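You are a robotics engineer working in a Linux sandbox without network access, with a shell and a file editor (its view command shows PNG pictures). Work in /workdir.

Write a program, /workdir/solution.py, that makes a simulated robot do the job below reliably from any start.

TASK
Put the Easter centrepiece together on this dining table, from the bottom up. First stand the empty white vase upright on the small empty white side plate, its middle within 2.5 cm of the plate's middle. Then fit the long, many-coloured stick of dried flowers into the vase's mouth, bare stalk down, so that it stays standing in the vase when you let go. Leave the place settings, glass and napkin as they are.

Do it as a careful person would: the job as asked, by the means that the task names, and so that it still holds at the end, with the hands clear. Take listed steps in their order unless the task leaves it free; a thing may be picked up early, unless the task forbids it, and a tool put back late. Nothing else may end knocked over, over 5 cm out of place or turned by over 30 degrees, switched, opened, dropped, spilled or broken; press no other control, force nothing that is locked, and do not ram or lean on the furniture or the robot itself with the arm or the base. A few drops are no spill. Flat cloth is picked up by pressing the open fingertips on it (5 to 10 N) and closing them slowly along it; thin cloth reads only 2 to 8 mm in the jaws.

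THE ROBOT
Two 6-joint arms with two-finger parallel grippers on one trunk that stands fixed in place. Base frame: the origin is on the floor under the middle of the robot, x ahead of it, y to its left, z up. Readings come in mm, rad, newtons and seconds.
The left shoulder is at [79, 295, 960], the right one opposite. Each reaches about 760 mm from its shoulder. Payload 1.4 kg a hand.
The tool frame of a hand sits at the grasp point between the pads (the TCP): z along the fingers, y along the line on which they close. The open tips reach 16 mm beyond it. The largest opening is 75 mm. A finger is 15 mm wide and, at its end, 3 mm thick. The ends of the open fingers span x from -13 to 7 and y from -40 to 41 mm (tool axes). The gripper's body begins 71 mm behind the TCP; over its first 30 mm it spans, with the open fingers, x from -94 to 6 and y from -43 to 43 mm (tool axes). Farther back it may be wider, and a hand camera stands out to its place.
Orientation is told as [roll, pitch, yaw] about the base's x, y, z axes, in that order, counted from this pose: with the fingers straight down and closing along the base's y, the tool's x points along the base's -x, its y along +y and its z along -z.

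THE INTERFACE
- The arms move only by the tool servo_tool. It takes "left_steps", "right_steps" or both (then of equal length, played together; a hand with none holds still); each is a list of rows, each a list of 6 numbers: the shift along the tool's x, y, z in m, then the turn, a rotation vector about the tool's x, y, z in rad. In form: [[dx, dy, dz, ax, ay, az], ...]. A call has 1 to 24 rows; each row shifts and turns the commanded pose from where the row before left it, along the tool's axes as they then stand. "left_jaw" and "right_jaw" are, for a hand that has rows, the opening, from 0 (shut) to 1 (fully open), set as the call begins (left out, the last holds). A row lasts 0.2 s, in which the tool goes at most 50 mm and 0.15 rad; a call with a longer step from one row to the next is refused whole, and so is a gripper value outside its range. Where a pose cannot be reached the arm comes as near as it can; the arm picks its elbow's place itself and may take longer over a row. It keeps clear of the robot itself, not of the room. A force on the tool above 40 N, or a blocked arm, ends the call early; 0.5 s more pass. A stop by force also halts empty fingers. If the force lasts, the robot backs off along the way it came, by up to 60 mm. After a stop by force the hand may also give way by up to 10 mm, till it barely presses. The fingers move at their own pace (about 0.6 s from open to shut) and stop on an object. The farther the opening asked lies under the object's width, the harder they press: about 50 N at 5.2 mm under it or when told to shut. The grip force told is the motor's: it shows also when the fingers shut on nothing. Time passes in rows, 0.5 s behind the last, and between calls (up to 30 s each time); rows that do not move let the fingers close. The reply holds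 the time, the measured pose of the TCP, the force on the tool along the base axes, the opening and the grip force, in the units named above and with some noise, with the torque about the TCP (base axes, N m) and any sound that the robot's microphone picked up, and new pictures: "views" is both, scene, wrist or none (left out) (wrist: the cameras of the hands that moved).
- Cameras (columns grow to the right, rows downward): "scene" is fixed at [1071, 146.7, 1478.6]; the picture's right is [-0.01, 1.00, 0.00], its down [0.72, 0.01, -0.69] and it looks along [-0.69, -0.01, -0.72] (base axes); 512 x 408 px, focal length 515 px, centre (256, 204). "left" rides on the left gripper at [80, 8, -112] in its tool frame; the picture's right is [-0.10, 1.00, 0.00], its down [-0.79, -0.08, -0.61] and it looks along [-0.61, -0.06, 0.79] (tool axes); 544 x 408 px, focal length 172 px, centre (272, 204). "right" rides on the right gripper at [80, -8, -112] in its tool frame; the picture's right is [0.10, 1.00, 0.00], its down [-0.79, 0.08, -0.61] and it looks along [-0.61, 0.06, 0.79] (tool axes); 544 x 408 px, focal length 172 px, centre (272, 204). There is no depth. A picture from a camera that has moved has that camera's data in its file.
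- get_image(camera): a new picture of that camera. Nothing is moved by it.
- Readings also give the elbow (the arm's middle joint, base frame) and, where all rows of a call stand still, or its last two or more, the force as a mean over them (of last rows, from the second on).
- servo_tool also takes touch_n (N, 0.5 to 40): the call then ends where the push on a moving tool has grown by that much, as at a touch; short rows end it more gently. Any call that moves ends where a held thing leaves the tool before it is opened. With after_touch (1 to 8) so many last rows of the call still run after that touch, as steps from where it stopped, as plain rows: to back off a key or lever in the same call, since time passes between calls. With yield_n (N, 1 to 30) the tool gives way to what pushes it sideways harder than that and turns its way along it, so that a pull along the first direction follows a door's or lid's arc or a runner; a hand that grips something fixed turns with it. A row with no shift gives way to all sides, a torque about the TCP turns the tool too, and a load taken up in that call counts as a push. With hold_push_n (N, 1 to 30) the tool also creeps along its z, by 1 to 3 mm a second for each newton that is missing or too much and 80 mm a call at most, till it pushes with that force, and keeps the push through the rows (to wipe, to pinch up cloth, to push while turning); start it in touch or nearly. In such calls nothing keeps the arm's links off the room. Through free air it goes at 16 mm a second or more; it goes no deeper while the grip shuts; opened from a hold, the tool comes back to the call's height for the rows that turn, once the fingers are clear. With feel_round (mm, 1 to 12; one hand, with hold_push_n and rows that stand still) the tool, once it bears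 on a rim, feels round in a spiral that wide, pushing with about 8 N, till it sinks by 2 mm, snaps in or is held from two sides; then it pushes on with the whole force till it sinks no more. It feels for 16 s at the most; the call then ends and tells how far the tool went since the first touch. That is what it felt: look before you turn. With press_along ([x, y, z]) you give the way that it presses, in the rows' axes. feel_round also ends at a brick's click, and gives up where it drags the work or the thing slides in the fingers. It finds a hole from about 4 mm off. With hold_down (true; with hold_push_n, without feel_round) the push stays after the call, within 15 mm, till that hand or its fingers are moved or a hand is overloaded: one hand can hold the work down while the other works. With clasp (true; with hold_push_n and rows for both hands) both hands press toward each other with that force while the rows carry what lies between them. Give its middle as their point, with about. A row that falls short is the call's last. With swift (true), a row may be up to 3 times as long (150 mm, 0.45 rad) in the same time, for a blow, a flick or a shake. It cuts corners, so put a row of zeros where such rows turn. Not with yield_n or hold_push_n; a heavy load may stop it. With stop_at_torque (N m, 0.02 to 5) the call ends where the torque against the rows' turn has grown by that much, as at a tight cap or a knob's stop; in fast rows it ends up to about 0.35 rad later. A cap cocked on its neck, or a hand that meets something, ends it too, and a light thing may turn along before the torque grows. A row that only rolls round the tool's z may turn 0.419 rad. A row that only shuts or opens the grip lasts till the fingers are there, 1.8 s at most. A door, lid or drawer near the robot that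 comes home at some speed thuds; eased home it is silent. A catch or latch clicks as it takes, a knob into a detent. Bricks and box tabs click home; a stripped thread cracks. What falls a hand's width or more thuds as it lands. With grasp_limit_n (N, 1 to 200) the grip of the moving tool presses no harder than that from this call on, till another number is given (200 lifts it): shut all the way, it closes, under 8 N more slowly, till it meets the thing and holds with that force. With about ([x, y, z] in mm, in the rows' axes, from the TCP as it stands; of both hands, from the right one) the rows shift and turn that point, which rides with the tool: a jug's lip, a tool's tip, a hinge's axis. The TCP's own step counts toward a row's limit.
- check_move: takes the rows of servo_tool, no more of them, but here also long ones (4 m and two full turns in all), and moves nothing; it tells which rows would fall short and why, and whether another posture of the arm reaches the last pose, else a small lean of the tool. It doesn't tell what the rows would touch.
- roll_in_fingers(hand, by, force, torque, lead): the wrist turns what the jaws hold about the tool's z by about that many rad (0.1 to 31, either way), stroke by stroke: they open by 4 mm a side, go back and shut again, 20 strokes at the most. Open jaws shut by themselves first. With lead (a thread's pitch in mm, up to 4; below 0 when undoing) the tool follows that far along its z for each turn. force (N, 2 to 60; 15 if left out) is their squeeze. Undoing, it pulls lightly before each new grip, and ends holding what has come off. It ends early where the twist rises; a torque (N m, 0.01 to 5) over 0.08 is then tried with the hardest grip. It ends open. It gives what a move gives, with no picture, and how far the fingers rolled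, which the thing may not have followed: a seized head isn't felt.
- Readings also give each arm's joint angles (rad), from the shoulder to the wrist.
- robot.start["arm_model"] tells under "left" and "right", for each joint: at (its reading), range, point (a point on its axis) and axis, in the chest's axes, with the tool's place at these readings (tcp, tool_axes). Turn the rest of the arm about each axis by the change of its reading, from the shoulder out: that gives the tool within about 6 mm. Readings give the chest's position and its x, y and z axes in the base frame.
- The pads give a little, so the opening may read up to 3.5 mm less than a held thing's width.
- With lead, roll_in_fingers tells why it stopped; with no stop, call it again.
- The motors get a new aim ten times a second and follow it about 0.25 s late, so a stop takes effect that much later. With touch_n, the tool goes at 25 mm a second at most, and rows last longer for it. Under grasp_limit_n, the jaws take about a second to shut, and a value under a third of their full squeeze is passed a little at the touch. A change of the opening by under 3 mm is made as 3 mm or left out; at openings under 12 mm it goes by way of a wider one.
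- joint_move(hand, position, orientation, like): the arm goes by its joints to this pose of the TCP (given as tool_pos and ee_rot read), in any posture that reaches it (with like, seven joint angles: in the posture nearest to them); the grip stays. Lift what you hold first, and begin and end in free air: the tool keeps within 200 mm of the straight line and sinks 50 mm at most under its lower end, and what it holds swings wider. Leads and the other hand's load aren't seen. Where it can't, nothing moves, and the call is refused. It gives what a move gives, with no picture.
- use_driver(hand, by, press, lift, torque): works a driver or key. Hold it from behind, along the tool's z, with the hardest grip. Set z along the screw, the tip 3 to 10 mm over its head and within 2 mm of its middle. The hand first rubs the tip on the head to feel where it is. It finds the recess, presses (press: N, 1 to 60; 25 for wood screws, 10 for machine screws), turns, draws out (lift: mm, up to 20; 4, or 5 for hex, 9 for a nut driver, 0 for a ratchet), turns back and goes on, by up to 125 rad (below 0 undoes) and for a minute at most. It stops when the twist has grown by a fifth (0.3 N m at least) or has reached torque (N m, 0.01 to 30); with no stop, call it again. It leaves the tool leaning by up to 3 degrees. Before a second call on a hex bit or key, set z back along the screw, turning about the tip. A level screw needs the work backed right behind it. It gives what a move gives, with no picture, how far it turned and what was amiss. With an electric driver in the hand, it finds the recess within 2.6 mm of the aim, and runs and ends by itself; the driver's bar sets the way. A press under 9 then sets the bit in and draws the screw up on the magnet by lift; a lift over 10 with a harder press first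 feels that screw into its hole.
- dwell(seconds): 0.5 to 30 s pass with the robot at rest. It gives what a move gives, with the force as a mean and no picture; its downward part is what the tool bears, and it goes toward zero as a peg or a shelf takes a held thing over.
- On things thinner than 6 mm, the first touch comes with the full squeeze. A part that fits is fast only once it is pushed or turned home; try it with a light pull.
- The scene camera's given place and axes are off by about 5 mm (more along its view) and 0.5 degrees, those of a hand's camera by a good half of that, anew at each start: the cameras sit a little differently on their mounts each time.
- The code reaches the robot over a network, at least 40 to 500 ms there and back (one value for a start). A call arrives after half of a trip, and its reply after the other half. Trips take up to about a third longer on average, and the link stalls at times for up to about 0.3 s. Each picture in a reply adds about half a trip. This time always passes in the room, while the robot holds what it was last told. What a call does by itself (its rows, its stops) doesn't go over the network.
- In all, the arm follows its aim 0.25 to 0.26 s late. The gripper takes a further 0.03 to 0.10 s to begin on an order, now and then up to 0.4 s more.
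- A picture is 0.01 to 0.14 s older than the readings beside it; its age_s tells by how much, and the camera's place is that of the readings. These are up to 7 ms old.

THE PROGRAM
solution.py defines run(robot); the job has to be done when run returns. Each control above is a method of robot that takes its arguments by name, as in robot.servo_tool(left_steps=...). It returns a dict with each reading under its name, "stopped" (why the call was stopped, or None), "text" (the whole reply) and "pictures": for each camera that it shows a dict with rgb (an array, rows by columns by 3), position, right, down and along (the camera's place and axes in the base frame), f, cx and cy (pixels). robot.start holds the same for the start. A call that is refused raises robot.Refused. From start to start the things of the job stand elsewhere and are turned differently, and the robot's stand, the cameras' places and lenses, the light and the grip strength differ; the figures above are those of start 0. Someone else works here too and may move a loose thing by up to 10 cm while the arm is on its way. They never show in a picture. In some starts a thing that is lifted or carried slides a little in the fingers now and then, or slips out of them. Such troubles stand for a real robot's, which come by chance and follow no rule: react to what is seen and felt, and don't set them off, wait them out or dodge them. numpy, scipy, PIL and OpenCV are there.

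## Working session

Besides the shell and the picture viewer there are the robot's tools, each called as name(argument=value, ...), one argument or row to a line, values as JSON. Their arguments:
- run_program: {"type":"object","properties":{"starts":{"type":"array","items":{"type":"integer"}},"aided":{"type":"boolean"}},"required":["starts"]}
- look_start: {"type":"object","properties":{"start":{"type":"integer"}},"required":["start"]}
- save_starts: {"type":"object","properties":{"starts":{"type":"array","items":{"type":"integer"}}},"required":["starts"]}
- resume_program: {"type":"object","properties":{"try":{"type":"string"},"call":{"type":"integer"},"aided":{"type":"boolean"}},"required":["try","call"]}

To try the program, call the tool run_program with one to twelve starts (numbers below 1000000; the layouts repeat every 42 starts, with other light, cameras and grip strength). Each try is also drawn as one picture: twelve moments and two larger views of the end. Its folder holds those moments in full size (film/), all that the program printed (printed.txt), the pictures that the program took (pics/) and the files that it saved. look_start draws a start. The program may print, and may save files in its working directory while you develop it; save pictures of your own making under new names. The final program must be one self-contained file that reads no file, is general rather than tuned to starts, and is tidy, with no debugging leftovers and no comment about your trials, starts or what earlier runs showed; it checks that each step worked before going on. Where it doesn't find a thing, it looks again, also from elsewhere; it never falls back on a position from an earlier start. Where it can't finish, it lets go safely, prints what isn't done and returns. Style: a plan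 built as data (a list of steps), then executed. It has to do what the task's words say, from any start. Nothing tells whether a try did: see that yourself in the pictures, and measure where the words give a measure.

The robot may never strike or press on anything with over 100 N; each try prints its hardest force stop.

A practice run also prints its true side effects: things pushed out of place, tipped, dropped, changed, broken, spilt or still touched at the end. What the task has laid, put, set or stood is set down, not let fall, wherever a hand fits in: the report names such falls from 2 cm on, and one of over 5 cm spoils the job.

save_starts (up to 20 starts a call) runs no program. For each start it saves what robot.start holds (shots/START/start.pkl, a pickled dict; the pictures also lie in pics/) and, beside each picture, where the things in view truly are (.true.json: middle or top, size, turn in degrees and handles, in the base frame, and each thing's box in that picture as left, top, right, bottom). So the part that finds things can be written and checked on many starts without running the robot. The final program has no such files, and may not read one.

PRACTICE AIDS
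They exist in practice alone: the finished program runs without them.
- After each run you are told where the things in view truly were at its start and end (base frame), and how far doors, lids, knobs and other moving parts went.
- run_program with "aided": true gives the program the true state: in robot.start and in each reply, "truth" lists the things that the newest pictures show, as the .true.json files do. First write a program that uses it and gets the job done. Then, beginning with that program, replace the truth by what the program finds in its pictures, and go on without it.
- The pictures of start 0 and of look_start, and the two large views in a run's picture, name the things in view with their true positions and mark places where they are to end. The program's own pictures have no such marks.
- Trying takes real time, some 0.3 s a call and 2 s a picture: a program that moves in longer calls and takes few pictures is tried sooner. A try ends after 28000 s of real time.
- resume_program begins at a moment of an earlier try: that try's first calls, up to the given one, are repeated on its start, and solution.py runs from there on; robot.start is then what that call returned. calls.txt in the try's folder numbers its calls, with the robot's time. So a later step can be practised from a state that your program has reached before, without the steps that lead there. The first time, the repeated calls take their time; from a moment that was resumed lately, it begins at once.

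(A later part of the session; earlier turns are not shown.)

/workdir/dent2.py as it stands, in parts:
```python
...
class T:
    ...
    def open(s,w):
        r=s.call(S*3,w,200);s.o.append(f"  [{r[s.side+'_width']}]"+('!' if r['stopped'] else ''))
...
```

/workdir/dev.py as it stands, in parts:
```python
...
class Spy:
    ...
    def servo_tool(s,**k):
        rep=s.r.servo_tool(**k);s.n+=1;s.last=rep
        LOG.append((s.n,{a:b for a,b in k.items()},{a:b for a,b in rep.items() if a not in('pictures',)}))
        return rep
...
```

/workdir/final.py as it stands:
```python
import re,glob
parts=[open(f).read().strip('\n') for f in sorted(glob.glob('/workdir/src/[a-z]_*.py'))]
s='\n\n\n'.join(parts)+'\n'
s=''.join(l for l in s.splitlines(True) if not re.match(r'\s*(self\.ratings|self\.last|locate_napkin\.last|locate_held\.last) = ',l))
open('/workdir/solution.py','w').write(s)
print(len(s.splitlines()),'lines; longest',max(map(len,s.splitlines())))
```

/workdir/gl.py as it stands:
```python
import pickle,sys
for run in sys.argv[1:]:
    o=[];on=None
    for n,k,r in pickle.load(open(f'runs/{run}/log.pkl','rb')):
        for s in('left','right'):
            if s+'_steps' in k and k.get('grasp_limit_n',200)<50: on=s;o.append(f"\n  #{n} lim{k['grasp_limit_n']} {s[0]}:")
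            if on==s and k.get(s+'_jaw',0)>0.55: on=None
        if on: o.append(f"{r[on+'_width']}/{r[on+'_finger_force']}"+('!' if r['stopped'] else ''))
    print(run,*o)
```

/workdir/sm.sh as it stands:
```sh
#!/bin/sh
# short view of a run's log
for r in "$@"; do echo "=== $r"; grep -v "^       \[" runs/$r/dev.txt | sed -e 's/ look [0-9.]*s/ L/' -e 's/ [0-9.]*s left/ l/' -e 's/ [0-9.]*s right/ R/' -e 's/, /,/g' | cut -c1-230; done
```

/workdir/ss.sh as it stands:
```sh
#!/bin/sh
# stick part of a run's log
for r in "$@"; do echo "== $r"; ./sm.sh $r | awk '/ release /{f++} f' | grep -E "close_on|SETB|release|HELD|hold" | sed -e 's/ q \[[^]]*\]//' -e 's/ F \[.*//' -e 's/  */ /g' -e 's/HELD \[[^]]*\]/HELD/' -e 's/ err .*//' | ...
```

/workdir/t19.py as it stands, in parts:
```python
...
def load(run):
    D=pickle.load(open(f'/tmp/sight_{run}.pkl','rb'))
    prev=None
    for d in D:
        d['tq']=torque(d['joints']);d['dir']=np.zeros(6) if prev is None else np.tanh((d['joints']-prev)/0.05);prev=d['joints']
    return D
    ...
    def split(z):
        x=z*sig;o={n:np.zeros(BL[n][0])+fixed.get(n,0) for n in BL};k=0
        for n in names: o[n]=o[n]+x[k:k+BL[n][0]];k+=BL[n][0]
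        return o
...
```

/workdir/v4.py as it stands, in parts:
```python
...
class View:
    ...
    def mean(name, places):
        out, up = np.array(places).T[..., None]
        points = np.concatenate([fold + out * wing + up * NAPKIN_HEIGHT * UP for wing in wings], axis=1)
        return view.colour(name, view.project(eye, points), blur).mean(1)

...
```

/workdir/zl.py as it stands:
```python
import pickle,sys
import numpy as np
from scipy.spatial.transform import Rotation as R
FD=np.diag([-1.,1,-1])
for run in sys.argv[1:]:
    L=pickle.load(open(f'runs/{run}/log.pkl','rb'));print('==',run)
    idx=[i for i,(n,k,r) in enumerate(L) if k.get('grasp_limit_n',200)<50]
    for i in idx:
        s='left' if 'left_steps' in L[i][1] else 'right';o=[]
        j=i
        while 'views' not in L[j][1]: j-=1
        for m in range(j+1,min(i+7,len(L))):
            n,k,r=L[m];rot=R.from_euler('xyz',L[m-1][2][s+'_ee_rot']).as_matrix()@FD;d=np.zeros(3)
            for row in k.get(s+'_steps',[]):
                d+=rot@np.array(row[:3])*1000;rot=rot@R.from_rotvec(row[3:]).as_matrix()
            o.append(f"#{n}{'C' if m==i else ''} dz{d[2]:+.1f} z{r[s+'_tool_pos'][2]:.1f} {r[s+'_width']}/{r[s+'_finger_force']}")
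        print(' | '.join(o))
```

run_program(
  starts=[200,201,202,203,204,205,206,208],
  aided=true,
)

```text
start 200: the program ran to its end; ended at 294 s after 113 calls; force stops 0; side effects: easter palm broken; picture: runs/077_start200/film.png
truly, at the start (base frame, mm): vase middle [684.0, 273.0, 820.0], turned 144.0 degrees; side plate middle [488.0, 7.0, 768.0], turned 135.0 degrees; dried flower palm middle [429.0, 82.0, 775.0], turned -135.0 degrees; soup spoon middle [206.0, 294.0, 766.0], turned -42.0 degrees; tall glass middle [352.0, 146.0, 828.0], turned 135.0 degrees; folded daffodil napkin middle [374.0, 115.0, 837.0], turned -133.0 degrees; soup plate middle [382.0, 393.0, 784.0], turned 126.0 degrees; boiled egg half middle [395.0, 380.0, 777.0], turned 39.0 degrees; glass charger plate middle [382.0, 396.0, 770.0], turned -154.0 degrees; sausage slice middle [386.0, 424.0, 773.0], turned 135.0 degrees; fork middle [490.0, 569.0, 766.0], turned -48.0 degrees
truly, at the end (base frame, mm): vase middle [489.0, 5.0, 824.0], turned 129.0 degrees; side plate middle [488.0, 7.0, 768.0], turned 135.0 degrees; dried flower palm middle [515.0, 49.0, 928.0], turned 59.0 degrees; vase top [489.0, 5.0, 770.0], turned 129.0 degrees; boiled egg half middle [395.0, 380.0, 777.0], turned 39.0 degrees; soup plate middle [382.0, 393.0, 784.0], turned 126.0 degrees; glass charger plate middle [382.0, 396.0, 770.0], turned -154.0 degrees; sausage slice middle [386.0, 424.0, 773.0], turned 135.0 degrees; tall glass middle [352.0, 146.0, 828.0], turned 135.0 degrees; soup spoon middle [206.0, 294.0, 766.0], turned -42.0 degrees; folded daffodil napkin middle [374.0, 115.0, 837.0], turned -133.0 degrees; fork middle [682.0, -191.0, 766.0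], turned 137.0 degrees; fork middle [490.0, 569.0, 766.0], turned -48.0 degrees
Setback: stopped in row 2 (left hand): the held thing left the tool; the commanded pose is now the measured one

start 201: the program ran to its end; ended at 210 s after 89 calls; force stops 0; side effects: none; picture: runs/077_start201/film.png
truly, at the start (base frame, mm): vase middle [654.0, 186.0, 820.0], turned -123.0 degrees; side plate middle [488.0, -64.0, 768.0], turned 135.0 degrees; dried flower palm middle [429.0, 12.0, 775.0], turned -135.0 degrees; folded daffodil napkin middle [374.0, 45.0, 837.0], turned -133.0 degrees; tall glass middle [352.0, 76.0, 828.0], turned 135.0 degrees; soup spoon middle [206.0, 223.0, 766.0], turned -42.0 degrees; boiled egg half middle [395.0, 309.0, 777.0], turned 39.0 degrees; soup plate middle [382.0, 322.0, 784.0], turned 126.0 degrees; glass charger plate middle [382.0, 325.0, 770.0], turned -154.0 degrees; sausage slice middle [386.0, 353.0, 773.0], turned 135.0 degrees
truly, at the end (base frame, mm): vase middle [489.0, -66.0, 824.0], turned -148.0 degrees; side plate middle [488.0, -64.0, 768.0], turned 135.0 degrees; dried flower palm middle [524.0, -31.0, 930.0], turned 43.0 degrees; vase top [489.0, -66.0, 770.0], turned -148.0 degrees; boiled egg half middle [395.0, 309.0, 777.0], turned 39.0 degrees; soup plate middle [382.0, 322.0, 784.0], turned 126.0 degrees; glass charger plate middle [382.0, 325.0, 770.0], turned -154.0 degrees; sausage slice middle [386.0, 353.0, 773.0], turned 135.0 degrees; tall glass middle [352.0, 76.0, 828.0], turned 135.0 degrees; folded daffodil napkin middle [374.0, 45.0, 837.0], turned -133.0 degrees; fork middle [490.0, 498.0, 766.0], turned -48.0 degrees; soup spoon middle [206.0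, 223.0, 766.0], turned -42.0 degrees; fork middle [682.0, -262.0, 766.0], turned 137.0 degrees; tall glass middle [789.0, 504.0, 828.0], turned 135.0 degrees; folded daffodil napkin middle [817.0, 485.0, 837.0], turned -140.0 degrees

start 202: the program ran to its end; ended at 227 s after 98 calls; force stops 0; side effects: none; picture: runs/077_start202/film.png
truly, at the start (base frame, mm): vase middle [609.0, 216.0, 820.0], turned 157.0 degrees; side plate middle [453.0, -28.0, 768.0], turned 135.0 degrees; dried flower palm middle [394.0, 47.0, 775.0], turned -135.0 degrees; tall glass middle [317.0, 111.0, 828.0], turned 135.0 degrees; folded daffodil napkin middle [338.0, 80.0, 837.0], turned -133.0 degrees; boiled egg half middle [360.0, 344.0, 777.0], turned 39.0 degrees; soup plate middle [346.0, 357.0, 784.0], turned 126.0 degrees; soup spoon middle [171.0, 258.0, 766.0], turned -42.0 degrees; glass charger plate middle [346.0, 361.0, 770.0], turned -154.0 degrees; sausage slice middle [351.0, 388.0, 773.0], turned 135.0 degrees; fork middle [455.0, 534.0, 766.0], turned -48.0 degrees; fork middle [647.0, -226.0, 766.0], turned 137.0 degrees
truly, at the end (base frame, mm): vase middle [454.0, -29.0, 824.0], turned 142.0 degrees; side plate middle [453.0, -28.0, 768.0], turned 135.0 degrees; dried flower palm middle [489.0, 11.0, 926.0], turned 49.0 degrees; vase top [454.0, -29.0, 770.0], turned 142.0 degrees; boiled egg half middle [360.0, 344.0, 777.0], turned 39.0 degrees; soup plate middle [346.0, 357.0, 784.0], turned 126.0 degrees; glass charger plate middle [346.0, 361.0, 770.0], turned -154.0 degrees; sausage slice middle [351.0, 388.0, 773.0], turned 135.0 degrees; tall glass middle [317.0, 111.0, 828.0], turned 135.0 degrees; folded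 daffodil napkin middle [338.0, 80.0, 837.0], turned -133.0 degrees; fork middle [455.0, 534.0, 766.0], turned -48.0 degrees; soup spoon middle [171.0, 258.0, 766.0], turned -42.0 degrees; fork middle [647.0, -226.0, 766.0], turned 137.0 degrees; tall glass middle [753.0, 540.0, 828.0], turned 135.0 degrees; folded daffodil napkin middle [782.0, 520.0, 837.0], turned -140.0 degrees; soup spoon middle [604.0, 694.0, 766.0], turned -48.0 degrees

start 203: the program ran to its end; ended at 277 s after 116 calls; force stops 0; side effects: none; picture: runs/077_start203/film.png
truly, at the start (base frame, mm): vase middle [635.0, 243.0, 820.0], turned -50.0 degrees; side plate middle [453.0, -28.0, 768.0], turned 135.0 degrees; dried flower palm middle [394.0, 47.0, 775.0], turned -135.0 degrees; folded daffodil napkin middle [338.0, 80.0, 837.0], turned -133.0 degrees; tall glass middle [317.0, 111.0, 828.0], turned 135.0 degrees; boiled egg half middle [360.0, 344.0, 777.0], turned 39.0 degrees; soup plate middle [346.0, 357.0, 784.0], turned 126.0 degrees; glass charger plate middle [346.0, 361.0, 770.0], turned -154.0 degrees; soup spoon middle [171.0, 258.0, 766.0], turned -42.0 degrees; sausage slice middle [351.0, 388.0, 773.0], turned 135.0 degrees; fork middle [455.0, 534.0, 766.0], turned -48.0 degrees
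truly, at the end (base frame, mm): vase middle [450.0, -32.0, 824.0], turned -99.0 degrees; side plate middle [452.0, -29.0, 768.0], turned 135.0 degrees; dried flower palm middle [491.0, 2.0, 926.0], turned 39.0 degrees; vase top [450.0, -32.0, 770.0], turned -99.0 degrees; boiled egg half middle [360.0, 344.0, 777.0], turned 39.0 degrees; soup plate middle [346.0, 357.0, 784.0], turned 126.0 degrees; glass charger plate middle [346.0, 361.0, 770.0], turned -154.0 degrees; sausage slice middle [351.0, 388.0, 773.0], turned 135.0 degrees; tall glass middle [317.0, 111.0, 828.0], turned 135.0 degrees; folded daffodil napkin middle [338.0, 80.0, 837.0], turned -133.0 degrees; fork middle [455.0, 534.0, 766.0], turned -48.0 degrees; soup spoon middle [171.0, 258.0, 766.0], turned -42.0 degrees; fork middle [647.0, -226.0, 766.0], turned 137.0 degrees; tall glass middle [753.0, 540.0, 828.0], turned 135.0 degrees; folded daffodil napkin middle [782.0, 520.0, 837.0], turned -140.0 degrees
Setback: stopped in row 5 (left hand): the held thing left the tool; the commanded pose is now the measured one

start 204: the program ran to its end; ended at 215 s after 87 calls; force stops 0; side effects: none; picture: runs/077_start204/film.png
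truly, at the start (base frame, mm): vase middle [723.0, 175.0, 820.0], turned -137.0 degrees; side plate middle [559.0, -64.0, 768.0], turned 135.0 degrees; dried flower palm middle [500.0, 12.0, 775.0], turned -135.0 degrees; vase top [723.0, 175.0, 766.0], turned -137.0 degrees; soup spoon middle [277.0, 223.0, 766.0], turned -42.0 degrees; tall glass middle [423.0, 76.0, 828.0], turned 135.0 degrees; folded daffodil napkin middle [444.0, 45.0, 837.0], turned -133.0 degrees; soup plate middle [452.0, 322.0, 784.0], turned 126.0 degrees; boiled egg half middle [466.0, 309.0, 777.0], turned 39.0 degrees; glass charger plate middle [453.0, 325.0, 770.0], turned -154.0 degrees; sausage slice middle [457.0, 353.0, 773.0], turned 135.0 degrees
truly, at the end (base frame, mm): vase middle [560.0, -65.0, 824.0], turned -155.0 degrees; side plate middle [559.0, -64.0, 768.0], turned 135.0 degrees; dried flower palm middle [600.0, -30.0, 928.0], turned 43.0 degrees; vase top [560.0, -65.0, 770.0], turned -155.0 degrees; boiled egg half middle [466.0, 309.0, 777.0], turned 39.0 degrees; soup plate middle [452.0, 322.0, 784.0], turned 126.0 degrees; glass charger plate middle [453.0, 325.0, 770.0], turned -154.0 degrees; sausage slice middle [457.0, 353.0, 773.0], turned 135.0 degrees; tall glass middle [423.0, 76.0, 828.0], turned 135.0 degrees; folded daffodil napkin middle [444.0, 45.0, 837.0], turned -133.0 degrees; fork middle [561.0, 498.0, 766.0], turned -48.0 degrees; soup spoon middle [277.0, 223.0, 766.0], turned -42.0 degrees; fork middle [753.0, -262.0, 766.0], turned 137.0 degrees; tall glass middle [859.0, 504.0, 828.0], turned 135.0 degrees; folded daffodil napkin middle [888.0, 485.0, 837.0], turned -140.0 degrees

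start 205: the program ran to its end; ended at 219 s after 86 calls; force stops 0; side effects: none; picture: runs/077_start205/film.png
truly, at the start (base frame, mm): vase middle [675.0, 267.0, 820.0], turned -32.0 degrees; side plate middle [453.0, -28.0, 768.0], turned 135.0 degrees; dried flower palm middle [394.0, 47.0, 775.0], turned -135.0 degrees; boiled egg half middle [360.0, 344.0, 777.0], turned 39.0 degrees; soup plate middle [346.0, 357.0, 784.0], turned 126.0 degrees; glass charger plate middle [346.0, 361.0, 770.0], turned -154.0 degrees; sausage slice middle [351.0, 388.0, 773.0], turned 135.0 degrees; tall glass middle [317.0, 111.0, 828.0], turned 135.0 degrees; folded daffodil napkin middle [338.0, 80.0, 837.0], turned -133.0 degrees; soup spoon middle [171.0, 258.0, 766.0], turned -42.0 degrees; fork middle [455.0, 534.0, 766.0], turned -48.0 degrees
truly, at the end (base frame, mm): vase middle [455.0, -30.0, 824.0], turned -66.0 degrees; side plate middle [453.0, -28.0, 768.0], turned 135.0 degrees; dried flower palm middle [488.0, 12.0, 928.0], turned 47.0 degrees; vase top [455.0, -30.0, 770.0], turned -66.0 degrees; boiled egg half middle [360.0, 344.0, 777.0], turned 39.0 degrees; soup plate middle [346.0, 357.0, 784.0], turned 126.0 degrees; glass charger plate middle [346.0, 361.0, 770.0], turned -154.0 degrees; sausage slice middle [351.0, 388.0, 773.0], turned 135.0 degrees; tall glass middle [317.0, 111.0, 828.0], turned 135.0 degrees; folded daffodil napkin middle [338.0, 80.0, 837.0], turned -133.0 degrees; fork middle [455.0, 534.0, 766.0], turned -48.0 degrees; soup spoon middle [171.0, 258.0, 766.0], turned -42.0 degrees; fork middle [647.0, -226.0, 766.0], turned 137.0 degrees; tall glass middle [753.0, 540.0, 828.0], turned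 135.0 degrees; folded daffodil napkin middle [782.0, 520.0, 837.0], turned -140.0 degrees; soup spoon middle [604.0, 694.0, 766.0], turned -48.0 degrees

start 206: the program ran to its end; ended at 255 s after 87 calls; force stops 0; side effects: none; picture: runs/077_start206/film.png
truly, at the start (base frame, mm): vase middle [646.0, 164.0, 820.0], turned -54.0 degrees; side plate middle [488.0, -64.0, 768.0], turned 135.0 degrees; dried flower palm middle [429.0, 12.0, 775.0], turned -135.0 degrees; tall glass middle [352.0, 76.0, 828.0], turned 135.0 degrees; soup spoon middle [206.0, 223.0, 766.0], turned -42.0 degrees; folded daffodil napkin middle [374.0, 45.0, 837.0], turned -133.0 degrees; boiled egg half middle [395.0, 309.0, 777.0], turned 39.0 degrees; soup plate middle [382.0, 322.0, 784.0], turned 126.0 degrees; glass charger plate middle [382.0, 325.0, 770.0], turned -154.0 degrees; sausage slice middle [386.0, 353.0, 773.0], turned 135.0 degrees; fork middle [490.0, 498.0, 766.0], turned -48.0 degrees
truly, at the end (base frame, mm): vase middle [490.0, -66.0, 824.0], turned -71.0 degrees; side plate middle [488.0, -64.0, 768.0], turned 135.0 degrees; dried flower palm middle [525.0, -31.0, 930.0], turned 45.0 degrees; vase top [490.0, -66.0, 770.0], turned -71.0 degrees; boiled egg half middle [395.0, 309.0, 777.0], turned 39.0 degrees; soup plate middle [382.0, 322.0, 784.0], turned 126.0 degrees; glass charger plate middle [382.0, 325.0, 770.0], turned -154.0 degrees; sausage slice middle [386.0, 353.0, 773.0], turned 135.0 degrees; tall glass middle [352.0, 76.0, 828.0], turned 135.0 degrees; folded daffodil napkin middle [374.0, 45.0, 837.0], turned -133.0 degrees; fork middle [490.0, 498.0, 766.0], turned -48.0 degrees; soup spoon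 middle [206.0, 223.0, 766.0], turned -42.0 degrees; fork middle [682.0, -262.0, 766.0], turned 137.0 degrees; tall glass middle [789.0, 504.0, 828.0], turned 135.0 degrees; folded daffodil napkin middle [817.0, 485.0, 837.0], turned -140.0 degrees

start 208: the program ran to its end; ended at 286 s after 118 calls; force stops 0; side effects: easter palm broken; picture: runs/077_start208/film.png
truly, at the start (base frame, mm): vase middle [716.0, 166.0, 820.0], turned 39.0 degrees; side plate middle [559.0, -64.0, 768.0], turned 135.0 degrees; dried flower palm middle [500.0, 12.0, 775.0], turned -135.0 degrees; soup spoon middle [277.0, 223.0, 766.0], turned -42.0 degrees; tall glass middle [423.0, 76.0, 828.0], turned 135.0 degrees; folded daffodil napkin middle [444.0, 45.0, 837.0], turned -133.0 degrees; soup plate middle [452.0, 322.0, 784.0], turned 126.0 degrees; boiled egg half middle [466.0, 309.0, 777.0], turned 39.0 degrees; glass charger plate middle [453.0, 325.0, 770.0], turned -154.0 degrees; sausage slice middle [457.0, 353.0, 773.0], turned 135.0 degrees
truly, at the end (base frame, mm): vase middle [561.0, -66.0, 824.0], turned 26.0 degrees; side plate middle [559.0, -64.0, 768.0], turned 135.0 degrees; dried flower palm middle [551.0, 63.0, 771.0], turned -140.0 degrees; vase top [561.0, -66.0, 770.0], turned 26.0 degrees; soup plate middle [452.0, 322.0, 784.0], turned 126.0 degrees; boiled egg half middle [466.0, 309.0, 777.0], turned 39.0 degrees; glass charger plate middle [453.0, 325.0, 770.0], turned -154.0 degrees; sausage slice middle [457.0, 353.0, 773.0], turned 135.0 degrees; soup spoon middle [277.0, 223.0, 766.0], turned -42.0 degrees; tall glass middle [423.0, 76.0, 828.0], turned 135.0 degrees; folded daffodil napkin middle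 [438.0, 50.0, 837.0], turned -133.0 degrees; fork middle [561.0, 498.0, 766.0], turned -48.0 degrees; fork middle [753.0, -262.0, 766.0], turned 137.0 degrees
Setback: stopped in row 9 (left hand): the held thing left the tool; the commanded pose is now the measured one
Setback: the pose is out of reach
Setback: the stick lies where no hand can take it
Setback: the stick lies where no hand can take it
Setback: the stick lies where no hand can take it
Setback: the stick lies where no hand can take it
Setback: the stick lies where no hand can take it
Setback: the stick lies where no hand can take it
Setback: the stick lies where no hand can take it
Setback: the stick lies where no hand can take it
Setback: the stick lies where no hand can take it
Setback: the stick lies where no hand can take it
Setback: the stick lies where no hand can take it
Setback: the stick lies where no hand can take it
Setback: the stick lies where no hand can take it
Not done: stand the flower stick in the vase
```

```bash
cd /workdir && python3 final.py; ./ss.sh 077_start200 077_start208 | grep -v "lies where" ; python3 gl.py 077_start20{0,1,2,3,4,5,6,8} | cut -c1-150
```

```text
1583 lines; longest 126
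== 077_start200
 hold [-117,0,-33] [0.94,0.0,0.34] tilt 28
#43 t=116 close_on l tcp [465,126,783] miss [-1,-1,-1] w 24.4 g 4.9
 SETBACK stopped in row 2 (left hand): the held thing left the tool; the commanded pose is now the measured one
 hold [-117,0,-36] [0.94,0.0,0.34] tilt 22
#67 t=171 close_on l tcp [466,124,780] miss [0,-1,0] w 23.0 g 3.6
#75 t=187 release l tcp [634,290,787] miss [2,-1,2] w 48.3 g 0.0
 hold [-193,0,75] [0.94,0.0,-0.34] tilt 20
#90 t=232 close_on l tcp [564,247,778] miss [0,1,-2] w 29.8 g 3.3
 HELD [-0. 0.02 -0.01] [ 2. -1. 4. 2. -0. -2.] s 207 w 29.8 tilt 89 [578,259,874]
 HELD [ 0. -0.02 -0. ] [-1. -0. 1. -5. -4. 2.] s 208 w 29.8 tilt 13 [497,28,1097]
 HELD [ 0. -0. -0.] [-4. -1. 17. 3. 5. -3.] s 217 w 29.8 tilt 18 [503,39,1002]
#107 t=275 release l tcp [499,51,975] miss [-1,-1,-1] w 75.0 g 0.1
#38 dz-7.3 z821.5 48.0/0.0 | #39 dz-39.3 z789.0 48.0/0.1 | #40 dz+30.5 z801.0 48.0/0.1 | #41 dz-25.3 z789.0 48.0/0.1 | #42C dz+0.0 z788.0 24.1/4.0 | #43 dz+0.0 z788.0 24.4/4.9 | #44 dz+0.0 z788.1 27.7/1.5 | #45 dz+21.6 z788.4 24.9/1.1 | #46 dz+0.0 z788.5 24.9/0.8 | #47 dz-5.8 z790.6 24.9/0.4 | #48 dz+0.0 z790.7 24.9/0.9
#61 dz-6.5 z822.1 48.0/0.0 | #62 dz-42.2 z788.8 48.0/0.0 | #63 dz+33.1 z800.4 48.0/0.0 | #64 dz-25.7 z791.4 48.0/0.0 | #65 dz-1.1 z789.1 48.0/0.1 | #66C dz+0.0 z788.8 23.0/4.0 | #67 dz+0.0 z788.8 23.0/3.6 | #68 dz+0.0 z788.8 23.0/4.1 | #69 dz+22.4 z795.4 23.0/4.2 | #70 dz-18.8 z792.0 22.3/0.8 | #71 dz-3.8 z789.6 22.3/1.0 | #72 dz-10.5 z784.4 22.3/0.8
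#85 dz-5.0 z810.3 48.0/0.0 | #86 dz-44.7 z777.1 48.0/0.0 | #87 dz+41.1 z789.1 48.0/0.0 | #88 dz-27.4 z780.2 48.0/0.0 | #89C dz+0.0 z778.1 29.8/3.3 | #90 dz+0.0 z778.1 29.8/3.3 | #91 dz+0.0 z778.1 29.8/3.8 | #92 dz+37.8 z803.9 29.8/3.6 | #93 dz+30.0 z829.1 29.8/2.8 | #94 dz+26.2 z857.0 29.8/3.0 | #95 dz+14.5 z884.7 29.8/3.3
== 077_start208
 hold [-132,0,-38] [0.94,0.0,0.34] tilt 28
#41 t=104 close_on l tcp [524,44,782] miss [0,-2,0] w 23.4 g 5.2
 SETBACK stopped in row 9 (left hand): the held thing left the tool; the commanded pose is now the measured one
 SETBACK the pose is out of reach
 hold [-107,0,71] [0.87,0.0,-0.5] tilt 32
#78 t=196 close_on l tcp [569,79,781] miss [0,1,-2] w 22.5 g 4.0
#85 t=205 release l tcp [592,98,789] miss [1,2,3] w 48.2 g 0.0
#35 dz-7.6 z817.5 48.1/0.1 | #36 dz-38.4 z784.4 48.1/0.2 | #37 dz+34.1 z792.9 48.1/0.1 | #38 dz-27.8 z786.5 48.1/0.1 | #39 dz-2.0 z784.7 48.1/0.0 | #40C dz+0.0 z782.3 23.4/5.8 | #41 dz+0.0 z782.3 23.4/5.2 | #42 dz+0.0 z782.6 26.6/1.4 | #43 dz+24.9 z788.6 25.4/2.3 | #44 dz-12.4 z794.1 23.8/0.3 | #45 dz+0.0 z794.1 23.8/0.0 | #46 dz-4.6 z795.9 23.6/0.1
#73 dz-8.8 z813.0 47.5/0.1 | #74 dz-39.1 z780.9 47.5/0.1 | #75 dz+37.5 z790.7 47.5/0.0 | #76 dz-28.3 z782.6 47.5/0.0 | #77C dz+0.0 z780.0 22.5/3.7 | #78 dz+0.0 z780.0 22.5/4.0 | #79 dz+0.0 z780.4 22.5/4.1 | #80 dz+25.4 z790.1 22.3/3.5 | #81 dz-16.7 z792.2 22.3/3.3 | #82 dz-6.0 z788.7 22.3/3.1 | #83 dz+0.0 z788.2 48.2/0.0
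077_start200 
  #42 lim2.5 l: 24.1/4.0 24.4/4.9 27.7/1.5 24.9/1.1! 24.9/0.8 24.9/0.4 24.9/0.9 
  #66 lim2.5 l: 23.0/4.0 23.0/3.6 23.0/4.1 23.0/4.2 22.3/0.8 22.3/1.0 22.3/0.8 
  #89 lim2.5 l: 29.8/3.3 29.8/3.3 29.8/3.8 29.8/3.6 29.8/2.8 29.8/3.0 29.8/3.3 29.8/3.3 29.8/3.2 29.8/3.4 29.8/3.1 29.8/3.5 29.8/3.6 29.8/3.5 29.8/3.3
077_start201 
  #42 lim2.5 l: 25.5/2.1 25.5/2.7 25.5/2.0 25.5/2.1 25.2/1.8 25.2/2.2 25.2/1.4 
  #65 lim2.5 l: 30.8/1.5 26.0/4.6 26.0/4.3 26.0/4.4 26.0/4.1 26.0/4.6 26.0/4.0 26.0/4.2 26.0/4.1 26.0/5.1 26.0/4.8 26.0/4.9 26.0/4.1 26.0/4.3 26.0/4.4
077_start202 
  #46 lim2.5 l: 25.8/5.3 25.8/5.3 25.8/5.4 25.8/5.4 25.6/4.8 25.5/4.2 25.5/4.3 
  #69 lim2.5 l: 29.0/1.3 29.0/1.5 34.0/0.1 34.0/0.1 34.0/0.1 
  #74 lim2.5 l: 28.6/2.2 28.6/2.2 28.6/1.6 28.6/2.5 28.6/1.8 28.6/2.2 28.6/2.1 28.6/2.5 28.6/2.5 28.6/1.7 28.6/2.7 28.6/2.7 28.6/1.9 28.6/2.1 28.6/2.3
077_start203 
  #64 lim2.5 l: 27.0/4.2 27.0/4.4 27.0/3.1 26.9/3.4 26.5/0.9 26.5/1.7 26.5/1.3 
  #87 lim2.5 l: 29.1/2.3 29.1/1.8 34.1/0.0 34.1/0.1 34.1/0.0 
  #92 lim2.5 l: 27.9/3.2 27.9/3.6 27.9/2.7 27.9/3.6 27.9/3.8 27.9/4.2 27.9/4.5 27.9/3.3 27.9/3.2 27.9/3.7 27.9/3.7 27.9/4.1 27.9/3.7 27.9/4.0 27.9/3.5
077_start204 
  #41 lim2.5 l: 26.1/2.5 26.1/3.1 26.1/2.6 25.7/2.0 25.7/0.9 25.7/1.2 25.7/2.0 
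  #65 lim2.5 l: 25.0/6.1 25.0/6.0 25.0/4.9 25.0/6.5 25.0/6.2 25.0/5.7 25.0/6.2 25.0/6.2 25.0/5.9 25.0/5.8 25.0/6.6 25.0/6.4 25.0/6.6 25.0/5.5 25.0/5.8
077_start205 
  #40 lim2.5 l: 23.4/6.5 23.5/6.3 23.5/6.9 23.1/4.3 23.1/4.5 23.1/4.5 23.1/4.1 
  #63 lim2.5 l: 25.4/5.1 25.4/5.2 25.4/4.3 25.4/5.1 25.4/4.9 25.4/5.1 25.4/4.7 25.4/5.4 25.4/5.8 25.4/5.3 25.4/5.0 25.4/4.9 25.4/4.9 25.4/4.8 25.4/4.8
077_start206 
  #41 lim2.5 l: 26.8/4.8 26.8/5.3 26.8/4.8 26.8/4.8 26.8/4.5 26.8/4.7 26.8/4.5 
  #64 lim2.5 l: 25.6/6.2 25.6/5.8 25.6/5.9 25.6/5.9 25.6/6.5 25.6/5.7 25.6/6.6 25.6/6.7 25.6/6.3 25.6/5.8 25.6/6.2 25.6/6.0 25.6/5.8 25.6/6.2 25.6/6.2
077_start208 
  #40 lim2.5 l: 23.4/5.8 23.4/5.2 26.6/1.4 25.4/2.3 23.8/0.3! 23.8/0.0 23.6/0.1 
  #77 lim2.5 l: 22.5/3.7 22.5/4.0 22.5/4.1 22.3/3.5 22.3/3.3 22.3/3.1
```

```bash
cd /workdir && grep -n "JAW_PLAY" good_v1.py v2.py | head; cat cyc.py | head -60; ls runs/*/dent.txt | tr '\n' ' '; python3 - <<'EOF'
import pickle
for run,a,b in (('077_start200',42,50),('077_start208',40,47),('075_start3',87,91),('075_start3',108,113)):
    for n,k,r in pickle.load(open(f'runs/{run}/log.pkl','rb')):
        if a<=n<=b: print(run[-3:],n,r['clock'],len(k['left_steps']),round(k.get('left_jaw',-1)*75,2),k.get('grasp_limit_n'),r['left_width'],r['left_finger_force'],[l for l in r['text'].split('\n') if 'sound' in l or 'hear' in l or 'jaw' in l or 'grip' in l.lower()])
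EOF
```

```text
v2.py:676:FULL_OPENING, JAW_PLAY, FULL_GRIP = 75.0, 0.7, 200
v2.py:824:        self.opening = self.read("width") + JAW_PLAY
"""grip test: close, lift, hold, lower, open; logs width/force and the stick's place against the hand"""
import sys;sys.path.insert(0,"/workdir")
import numpy as np
from devlib import *
S=[[0.]*6]
def cycles(robot,mode,n,lim=2.5,heights=(7,14,21,28,35,42)):
    h=H(robot,'left');h.report=lambda tag='':None
    p0=h.p.copy();R0=h.R.copy();out=open('cyc.txt','w')
    def call(**k):
        r=robot.servo_tool(**k);h.last=r
        if r['stopped']: h.sync();o.append('<stop>')
        return r
    def st(r):
        t=[x for x in r.get('truth',[]) if 'palm' in x['name']][0]
        return np.array(t['centre'])-r['left_tool_pos'],t['yaw'],t['tilt']
    def f(r,ref):
        d,y,t=st(r);return f"{r['left_width']}/{r['left_finger_force']}"+('' if np.abs(d-ref[0]).max()<3.5 and abs(y-ref[1])<2 and t<4 else f"{np.round(d-ref[0]).astype(int).tolist()}t{t}".replace(' ',''))+('!' if r['stopped'] else '')
    for k in range(n):
        o=[]
        call(left_steps=S*4,left_jaw=44/75)
        for _ in range(4):
            e=p0-h.meas()[0]
            if abs(e[2])<1.5 and np.abs(e).max()<3: break
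            h.go(h.p+e,R0)
        low=h.p.copy()
        r=call(left_steps=S*2,views='wrist');im=np.asarray(r['pictures']['left']['rgb'],float)[60:150,200:340]
        o.append('PX %.1f z%.0f'%(np.clip((im[...,2]-im[...,1]-4)/16,0,1).sum(1).mean(),h.meas()[0][2]))
        call(left_steps=S*6,left_jaw=0.0,grasp_limit_n=lim);r=call(left_steps=S)
        o.append(f"({r['left_width']}/{r['left_finger_force']})");w,g=r['left_width'],r['left_finger_force']
        if mode=='hold': r=call(left_steps=S,left_jaw=(w+1.2)/75)
        if mode=='again':
            call(left_steps=S*3,left_jaw=42/75);call(left_steps=S*4,left_jaw=(w+1.3-(4.3-g)/1.4)/75,grasp_limit_n=200);r=call(left_steps=S*2)
        ref=st(r);o+=[f(r,ref),'|']
        for z in heights:
            r=h.go(p0+[0,0,z+3],R0,step=50);o.append(f(r,ref))
            if r['stopped']: h.sync()
        r=h.go(low+[0,0,-3],R0,step=10);o+=['|',f(r,ref)]
        if r['stopped']: h.sync();h.go(low+[0,0,-3],R0,step=10)
        print(k,*o,file=out);out.flush()
    call(left_steps=S*4,left_jaw=44/75)
runs/033_start101/dent.txt runs/034_start101/dent.txt runs/040_start101/dent.txt runs/041_start101/dent.txt runs/055_start119/dent.txt runs/056_start101/dent.txt runs/057_start119/dent.txt runs/058_start101/dent.txt runs/059_start119/dent.txt runs/060_start101/dent.txt runs/061_start119/dent.txt runs/062_start101/dent.txt runs/063_start119/dent.txt runs/064_start101/dent.txt runs/065_start119/dent.txt runs/066_start101/dent.txt runs/067_start101/dent.txt runs/068_start101/dent.txt runs/069_start119/dent.txt runs/070_start101/dent.txt runs/071_start119/dent.txt runs/072_start101/dent.txt runs/073_start119/dent.txt runs/074_start101/dent.txt 200 42 115.2 6 0.0 2.5 24.1 4.0 []
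200 43 116.2 1 -75 None 24.4 4.9 []
200 44 117.8 1 25.1 None 27.7 1.5 []
200 45 119.2 4 -75 None 24.9 1.1 []
200 46 120.2 1 -75 None 24.9 0.8 []
200 47 121.7 3 -75 None 24.9 0.4 []
200 48 122.7 1 -75 None 24.9 0.9 []
200 49 124.5 4 52.0 None 51.9 0.1 []
200 50 125.5 1 -75 None 51.9 0.0 []
208 40 103.7 6 0.0 2.5 23.4 5.8 []
208 41 104.5 1 -75 None 23.4 5.2 []
208 42 106.7 1 24.1 None 26.6 1.4 []
208 43 108.1 4 -75 None 25.4 2.3 []
208 44 110.7 24 -75 None 23.8 0.3 []
208 45 111.4 1 -75 None 23.8 0.0 []
208 46 112.2 1 -75 None 23.6 0.1 []
208 47 114.2 4 52.0 None 51.7 0.1 []
rt3 87 208.7 6 0.0 1.0 25.0 4.8 []
rt3 88 209.6 1 -75 None 24.9 4.3 []
rt3 89 211.8 1 25.6 None 24.9 38.3 []
rt3 90 212.7 1 -75 None 25.6 0.4 []
rt3 91 218.1 24 -75 None 25.5 0.1 []
rt3 108 261.7 6 0.0 1.0 21.0 5.0 []
rt3 109 262.6 1 -75 None 21.0 4.7 []
rt3 110 264.1 1 21.7 None 24.3 1.4 []
rt3 111 265.0 1 -75 None 23.6 11.7 []
rt3 112 266.3 24 -75 None 21.4 0.7 []
rt3 113 267.2 1 -75 None 21.6 0.9 []
```

```bash
cd /workdir && for f in runs/*/cyc.txt; do echo $f; head -7 $f | cut -c1-110; done; for r in 040 041; do echo $r; head -12 runs/${r}_start101/dent.txt | cut -c1-400; done
```

```text
runs/030_start101/cyc.txt
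0 25.2/5.9 | 25.2/6.0 25.2/6.2 25.2/6.2 28.1/1.5 25.2/6.8 25.2/6.4 25.2/5.7 25.2/6.2 | 25.2/6.2 magenta 1609 1
1 26.2/4.6[0,0,0]y0t2 | 26.2/4.9 26.2/4.3 26.2/4.7 26.2/5.1 26.2/4.8 26.2/4.9 26.2/4.6 26.2/4.6 | 26.2/5.1[0,0
2 26.2/3.8 | 26.2/4.5 26.2/3.8 26.2/4.5 26.2/4.0 26.2/4.2 24.0/6.8[1,0,-2]y0t7 24.0/6.5[1,0,-2]y0t7 24.0/7.0[1
3 23.8/2.4 | 23.8/1.6 23.8/1.7 23.8/2.1 23.8/1.9 23.8/1.9 23.8/2.0 23.8/1.5 23.8/1.5 | 23.8/1.9 magenta 1437 1
4 23.5/2.2 | 23.5/1.9 23.6/2.2[0,1,-1]y0t2 23.6/1.8[0,1,-1]y0t2 23.6/2.5[0,1,-1]y0t2 23.5/1.9[0,0,-2]y0t2 23.5
5 21.8/5.5 | 21.8/4.8 21.8/4.8[-1,1,-2]y0t2 21.8/4.9[-1,1,-2]y0t2 21.8/5.2[0,0,-2]y0t2 21.8/4.6[-1,0,-2]y0t2 2
6 21.8/4.9 | 21.8/5.3 21.8/4.5 21.8/5.2[0,0,-2]y0t2 21.8/4.6[0,1,-2]y0t2 21.8/4.7[0,0,-2]y0t2 21.8/4.5[1,0,-3]
runs/031_start101/cyc.txt
0 23.3/6.6! | 23.3/7.4 23.3/6.1 23.3/7.1 23.3/6.9[-1,1,-2]y0t2 23.3/6.7 23.3/6.9 23.3/7.2 23.3/7.3 | 23.3/6.9 
1 20.6/6.2! | 20.6/6.4 20.6/6.0 20.6/6.6[0,0,-2]y0t2 20.6/6.9 20.6/6.8 20.6/6.5[0,0,-2]y0t2 20.6/6.5[0,0,-2]y0
2 14.6/0.2! | 14.3/2.0 14.3/1.4 14.3/1.8 14.3/1.8 14.3/2.2 14.3/1.5 14.3/1.6 14.3/1.9 | 14.3/1.8 magenta 782 1
3 45.6/0.2 | 45.6/0.0[3,-2,0]y0t0 45.6/0.1[4,-3,-7]y0t0 45.6/0.0[4,-3,-11]y0t0 45.6/0.1[4,-3,-19]y0t0 45.6/0.0
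4 2.9/0.0[0,0,0]y0t7 | 2.9/0.0[2,2,0]y0t10 2.9/0.1[5,-2,-4]y0t3 2.9/0.0[5,-1,-11]y0t0 2.9/0.1[5,-1,-18]y0t0 2.
5 3.2/0.0 | 3.2/0.0[4,-1,-1]y0t0 3.2/0.0[3,-1,-5]y0t0 3.2/0.0[5,-2,-7]y0t0 3.2/0.0[5,-2,-13]y0t0 3.2/0.0[6,-2,
6 2.7/0.1 | 2.7/0.0[4,-2,0]y0t0 2.7/0.1[6,-3,-1]y0t0 2.7/0.1[6,-3,-8]y0t0 2.7/0.0[7,-3,-13]y0t0 2.7/0.1[7,-4,-
runs/032_start101/cyc.txt
0 27.0/3.3 | 27.0/3.7 27.0/3.0 27.0/4.0[0,0,-2]y0t2 27.0/4.0[0,-1,-3]y0t2 27.0/3.0[0,-1,-3]y0t2 27.0/3.9[0,-1,
1 22.8/4.1 | 22.8/3.8 22.8/4.0 22.8/3.6[1,0,-2]y0t2 22.8/4.3 22.8/3.9 22.8/3.5 | 22.8/3.5 magenta 1571 123
2 23.0/3.4 | 23.0/4.1[-1,0,-1]y-1t2 23.0/3.1 23.0/4.1 23.0/3.4 23.0/4.0 23.0/3.5 | 23.0/3.2 magenta 1459 113
3 22.8/4.1 | 22.6/3.2 22.8/4.0 22.8/4.3[0,-1,-3]y0t2 22.8/4.4[0,0,-2]y0t2 22.8/3.9[0,0,-2]y0t2 22.8/4.5[0,0,-2
4 22.4/4.6[0,0,0]y0t2 | 22.4/4.1[-1,0,0]y0t3 22.4/4.3[-1,0,-1]y0t3 22.4/4.5[-1,-1,-1]y0t3 22.4/4.6[-1,-1,-1]y0
5 23.0/4.2 | 23.0/4.2[1,1,-1]y1t2 22.8/3.7[0,1,-1]y1t2 22.8/3.4[1,1,-1]y1t2 22.8/3.5[1,1,0]y1t2 22.8/3.1[1,1,-
6 21.6/4.4 | 21.6/4.2[-1,0,0]y0t2 21.6/4.1[0,1,-1]y0t2 21.6/3.9[0,1,0]y0t2 21.6/4.3[0,0,-2]y0t2 21.6/4.2[0,0,-
runs/036_start101/cyc.txt
0 PX 44.6 z780 26.2/4.6 | 26.2/4.6 26.2/4.9 26.2/4.4 26.2/4.8 26.2/5.2 26.2/4.8 | 26.2/5.0
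1 PX 40.3 z792 26.4/4.9 | 26.2/4.1 26.4/5.2 26.4/4.9 26.4/5.3 26.4/5.3 26.4/5.9 | 26.4/5.5
2 PX 39.3 z793 25.7/6.5 | 25.7/6.5 25.7/6.4 25.7/6.5 25.7/6.3 25.7/7.2 25.7/7.0 | 25.7/6.4
3 PX 40.9 z789 29.2/1.2 | 29.1/1.8[0,1,-1]t4 29.1/0.4[-1,1,-3]t10 28.9/0.0[1,-1,-11]t0 28.9/0.1[1,-1,-16]t0 28
4 PX 39.1 z794 23.6/3.5 | 23.5/2.1 19.7/3.4[-1,2,-4]t3! 19.7/4.1[-1,1,-5]t4 19.7/3.3[-1,1,-6]t4 19.7/3.4[-1,1,
5 PX 34.2 z788 23.1/1.7 | 23.1/2.3[0,0,-1]t4 23.1/2.1[1,0,-1]t5 23.1/1.3[0,1,-1]t4 23.1/2.0[1,0,-2]t5 23.1/1.8
6 PX 34.7 z786 24.1/0.7 | 20.7/4.4[0,0,0]t4! 20.7/3.9[-1,-1,-1]t4 20.7/4.8[0,0,-1]t5 20.7/4.2[-1,-1,-2]t5 20.7
runs/037_start101/cyc.txt
0 PX 44.6 z780 (26.2/4.6) <stop> 27.2/3.3 | 27.2/2.6 27.2/3.3 27.2/3.5 27.2/3.0 27.2/3.3 27.2/3.0 | 27.2/2.8
1 PX 43.4 z781 (25.2/6.2) 27.2/3.3 | 27.2/2.8 27.2/3.5 27.2/3.0 27.2/2.6 27.2/2.8[0,0,-4]t2 27.2/3.2[0,0,-4]t2
2 PX 43.9 z780 (25.8/5.6) <stop> 28.9/0.1 | 27.5/2.9 27.5/2.7 27.5/3.1 27.5/2.7 27.5/2.5 27.5/2.7 | 27.5/2.6
3 PX 43.9 z776 (26.5/4.3) <stop> 27.9/2.2 | 27.9/2.2 27.9/2.7 27.9/1.9 27.9/2.1 27.9/1.4 27.9/2.6[1,-1,-4]t1 |
4 PX 42.6 z780 (25.3/5.8) <stop> 27.7/2.4 | 27.7/2.4 27.7/2.7 27.7/2.2 27.7/2.4 27.7/2.8 27.7/2.2 | 27.7/2.3
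5 PX 42.0 z784 (24.7/6.3) <stop> 27.9/0.1 | 27.9/0.0 27.9/0.1 27.9/0.0[1,-1,-6]t2 27.9/0.0[3,-1,-14]t0 27.9/0.
6 PX 36.1 z780 (23.5/1.8) <stop> 22.3/2.2 | 22.3/3.5 22.3/3.3 22.3/3.4 22.3/3.7 22.3/3.0 22.3/2.8 | 22.3/3.0
runs/038_start101/cyc.txt
0 PX 44.6 z780 (26.2/4.6) 26.2/5.1 | 26.2/5.0 26.2/4.8 26.2/4.5 26.2/4.9 26.2/4.9 26.2/4.6 | 26.2/4.9
1 PX 44.3 z780 (26.4/4.9) 26.4/4.9 | 26.4/4.8 26.4/4.5 26.4/4.5 26.4/4.8 26.4/4.9 26.4/4.5[1,0,-4]t2 | 26.4/4.
2 PX 44.3 z780 (26.4/5.1) 26.4/5.0 | 26.4/5.0 26.4/5.0 26.4/4.4 26.4/4.8 26.4/4.6 26.4/4.4 | 26.4/4.3
3 PX 43.9 z780 (25.2/6.7) 25.2/6.7 | 25.2/6.5 25.2/6.0 25.2/6.4 25.2/6.4 25.2/5.7 25.2/6.7 | 25.2/6.3
4 PX 45.2 z776 (24.8/5.9) 27.0/9.5 | 25.8/4.4 25.8/3.9 25.8/4.4 25.8/4.9 25.8/3.6 25.8/3.5 | 25.8/4.2
5 PX 42.0 z781 (25.7/3.3) 25.7/4.1 | 25.7/3.0 25.7/3.5 25.7/3.3 25.7/3.4 25.7/3.8 25.7/3.7 | 25.7/3.7
6 PX 41.9 z780 (25.7/3.5) 25.7/3.7 | 25.7/4.0 25.7/3.6 25.7/3.7 25.7/4.0 25.7/4.2 25.7/4.4[2,1,-4]t2 | 25.7/3.
runs/039_start101/cyc.txt
0 PX 44.6 z780 (26.2/4.6) 26.2/4.6 | 26.2/4.5 26.2/4.4 26.2/4.9 26.2/4.8 26.2/4.9 26.2/4.9 | 26.2/4.6
1 PX 44.1 z781 (26.2/5.2) 26.2/5.2 | 26.2/4.8 26.2/4.4 26.2/4.8 26.2/4.8 26.2/5.4 26.2/5.2 | 26.2/4.6
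2 PX 44.0 z780 (26.4/5.0) 26.4/5.0 | 26.4/4.4 26.2/4.4[1,0,-2]t4 26.4/4.3[0,0,-4]t4 26.4/4.5[1,0,-4]t4 26.4/4.
3 PX 45.1 z776 (28.7/2.1) 28.7/2.1 | 28.7/2.1 28.7/2.1 28.7/1.9 28.7/2.0 28.7/1.9 28.7/1.3 | 28.7/1.9
4 PX 43.8 z780 (26.2/5.0) 26.2/5.0 | 26.2/4.8 26.2/4.8 26.2/4.5 28.2/1.0 26.2/4.7 26.2/4.2[1,0,-5]t6 | 26.2/4.
5 PX 43.8 z781 (25.2/6.6) 25.2/6.6 | 25.2/6.5 25.2/7.0 25.2/6.5 25.2/6.9 25.2/6.5[1,1,-4]t2 25.2/6.3[2,1,-4]t2
6 PX 44.1 z779 (26.2/4.3) 26.2/4.3 | 26.2/4.7 26.2/4.3 24.1/8.8 24.0/6.0[1,0,-4]t2 24.0/5.8[1,1,-4]t2 24.0/5.8
040
44.0>44.0/0.1   PX 44.6
0.0@1>29.4/1.1,29.4/1.3 30.6>29.4/1.0,29.4/1.1 L4.5>29.4/1.0 L4.5>29.4/1.6 44.0>44.4/0.0   PX 43.6
0.0@1>29.6/1.1,29.6/0.6 30.4>29.6/1.2,29.6/1.6 L4.5>29.6/0.8 L4.5>29.6/1.3 44.0>43.5/0.0   PX 43.6
0.0@1>28.9/1.4,28.9/1.6 28.9>28.9/1.4,28.9/1.6 L4.5>28.9/1.5 L4.5>28.9/1.3 44.0>43.9/0.2   PX 44.1
0.0@1>26.9/3.7,26.9/3.4 38.0>37.7/0.0 0.0@1>29.2/1.4,29.2/0.8 30.8>29.2/2.2,29.2/1.3 L4.5>29.2/0.6 L4.5>29.2/1.6 44.0>44.2/0.0   PX 43.4
0.0@1>29.4/0.6,29.4/1.4 31.6>32.6/0.2,29.8/0.9 L4.5>29.8/0.8 L4.5>29.8/0.8 44.0>43.9/0.1   PX 43.3
0.0@1>29.2/1.7,29.2/1.7 28.6>29.2/1.5,29.2/1.2 L4.5>29.8/1.9 L4.5>27.4/3.4 44.0>44.4/0.0   PX 43.4
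0.0@1>29.6/0.8,29.6/0.5 30.4>29.6/0.9,29.6/0.9 L4.5>29.6/2.2 L4.5>29.6/1.8 44.0>43.5/0.0   PX 43.3
0.0@1>28.9/1.6,28.9/1.3 30.1>28.9/1.4,28.9/1.8 L4.5>28.9/1.9 L4.5>28.9/2.3 44.0>43.9/0.1   PX 43.3
0.0@1>29.2/1.2,29.2/1.4 29.6>29.2/1.9,29.2/1.6 L4.5>29.2/1.3 L4.5>29.2/0.8 44.0>44.2/0.1   PX 43.4
0.0@1>29.6/1.3,29.6/1.3 L4.5>25.7/5.9 L4.5>25.7/5.6 44.0>43.7/0.1   PX 43.4
0.0@1>29.1/1.6,29.1/1.4 L4.5>25.8/6.0 L4.5>25.8/5.3 44.0>43.9/0.0   PX 43.0
041
44.0>44.0/0.1   PX 44.6
0.0@1>29.4/1.1,29.4/1.3 0.0@2>29.4/1.0,29.4/1.1 0.0@2.5>26.2/4.9,26.2/5.1 26.9>26.2/4.7 44.0>44.2/0.2   PX 43.6
0.0@1>29.6/0.7,29.6/1.2 0.0@2>25.7/5.6,25.7/5.8 26.4>25.7/5.2 44.0>43.7/0.1   PX 43.6
0.0@1>29.1/1.2,29.1/1.4 0.0@2>29.1/1.5,29.1/0.9 0.0@2.5>24.8/7.0,24.8/6.5 25.5>24.8/6.9 44.0>43.9/0.0   PX 42.8
0.0@1>29.1/0.8,29.1/1.3 0.0@2>25.8/4.7,25.8/4.6 26.5>25.8/4.3 44.0>43.9/0.0   PX 42.9
0.0@1>29.1/0.8,29.1/1.2 0.0@2.5>25.3/5.1,25.3/5.7 26.0>25.3/5.0 44.0>44.4/0.0   PX 42.6
0.0@1>29.6/1.1,29.6/0.7 0.0@2.5>25.7/4.5,25.7/4.7 26.4>25.7/4.9 44.0>43.7/0.0   PX 42.6
0.0@1>28.9/1.4,28.9/1.2 0.0@2.5>25.7/4.7,25.7/4.8 26.4>25.7/4.4 44.0>43.7/0.1   PX 42.7
0.0@1>26.5/3.8,26.5/3.2 0.0@2.5>26.5/3.5,26.5/3.5 0.0@3.2>26.5/3.2,26.5/3.5 0.0@3.9>26.5/3.3,26.5/3.4 27.2>26.5/3.0 44.0>43.5/0.1   PX 42.5
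0.0@1>28.7/1.7,28.7/1.7 0.0@3>24.7/7.3,24.7/6.9 25.4>24.7/6.3 44.0>43.5/0.1   PX 42.2
0.0@1>28.7/1.2,28.7/1.5 0.0@3>25.7/4.6,25.7/5.1 26.4>25.7/5.1 44.0>43.5/0.1   PX 42.2
0.0@1>28.7/1.0,28.7/1.3 0.0@3>23.8/7.0,23.6/7.1 24.3>23.6/7.2 44.0>43.7/0.0   PX 41.2
```

```bash
cd /workdir && cat > solution.py <<'EOF'
import numpy as np
S=[[0.]*6]
def run(robot):
    out=open('dent.txt','w');rng=np.random.default_rng(1)
    def call(rows,w=None,lim=None):
        k={}
        if w is not None:k['left_jaw']=w/75
        if lim is not None:k['grasp_limit_n']=lim
        r=robot.servo_tool(left_steps=rows,**k);return r['left_width'],r['left_finger_force'],r['clock']
    for c in range(26):
        call(S*4,40+3*rng.random());call(S,None,200)
        call(S*6,0.0,2.5 if c%4 else 1.0);a=[call(S) for _ in range(2)];w=a[-1][0];F=np.mean([x[1] for x in a])
        t=a[-1][2];res='none'
        if c<18:
            for d in np.arange(0.6-0.2*F,2.6,0.15):
                w2,F2,t2=call(S,w+d)
                if abs(w2-w)>0.45 or F2>F+5: res=f'{d:+.2f} {w2}/{F2} dt {t2-t:.1f}';break
                t=t2
        else:
            call(S,w+1-0.2*F);call(S,None,9)
            for d in np.arange(1-0.2*F,-3,-0.15):
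                w2,F2,t2=call(S,w+d)
                if abs(w2-w)>0.45 or F2>F+5: res=f'{d:+.2f} {w2}/{F2} dt {t2-t:.1f}';break
                t=t2
        call(S*3);e=call(S)
        print(c,f'{w}/{F:.1f}',res,'end',e[:2],file=out);out.flush()
EOF
```

```text
(no output)
```

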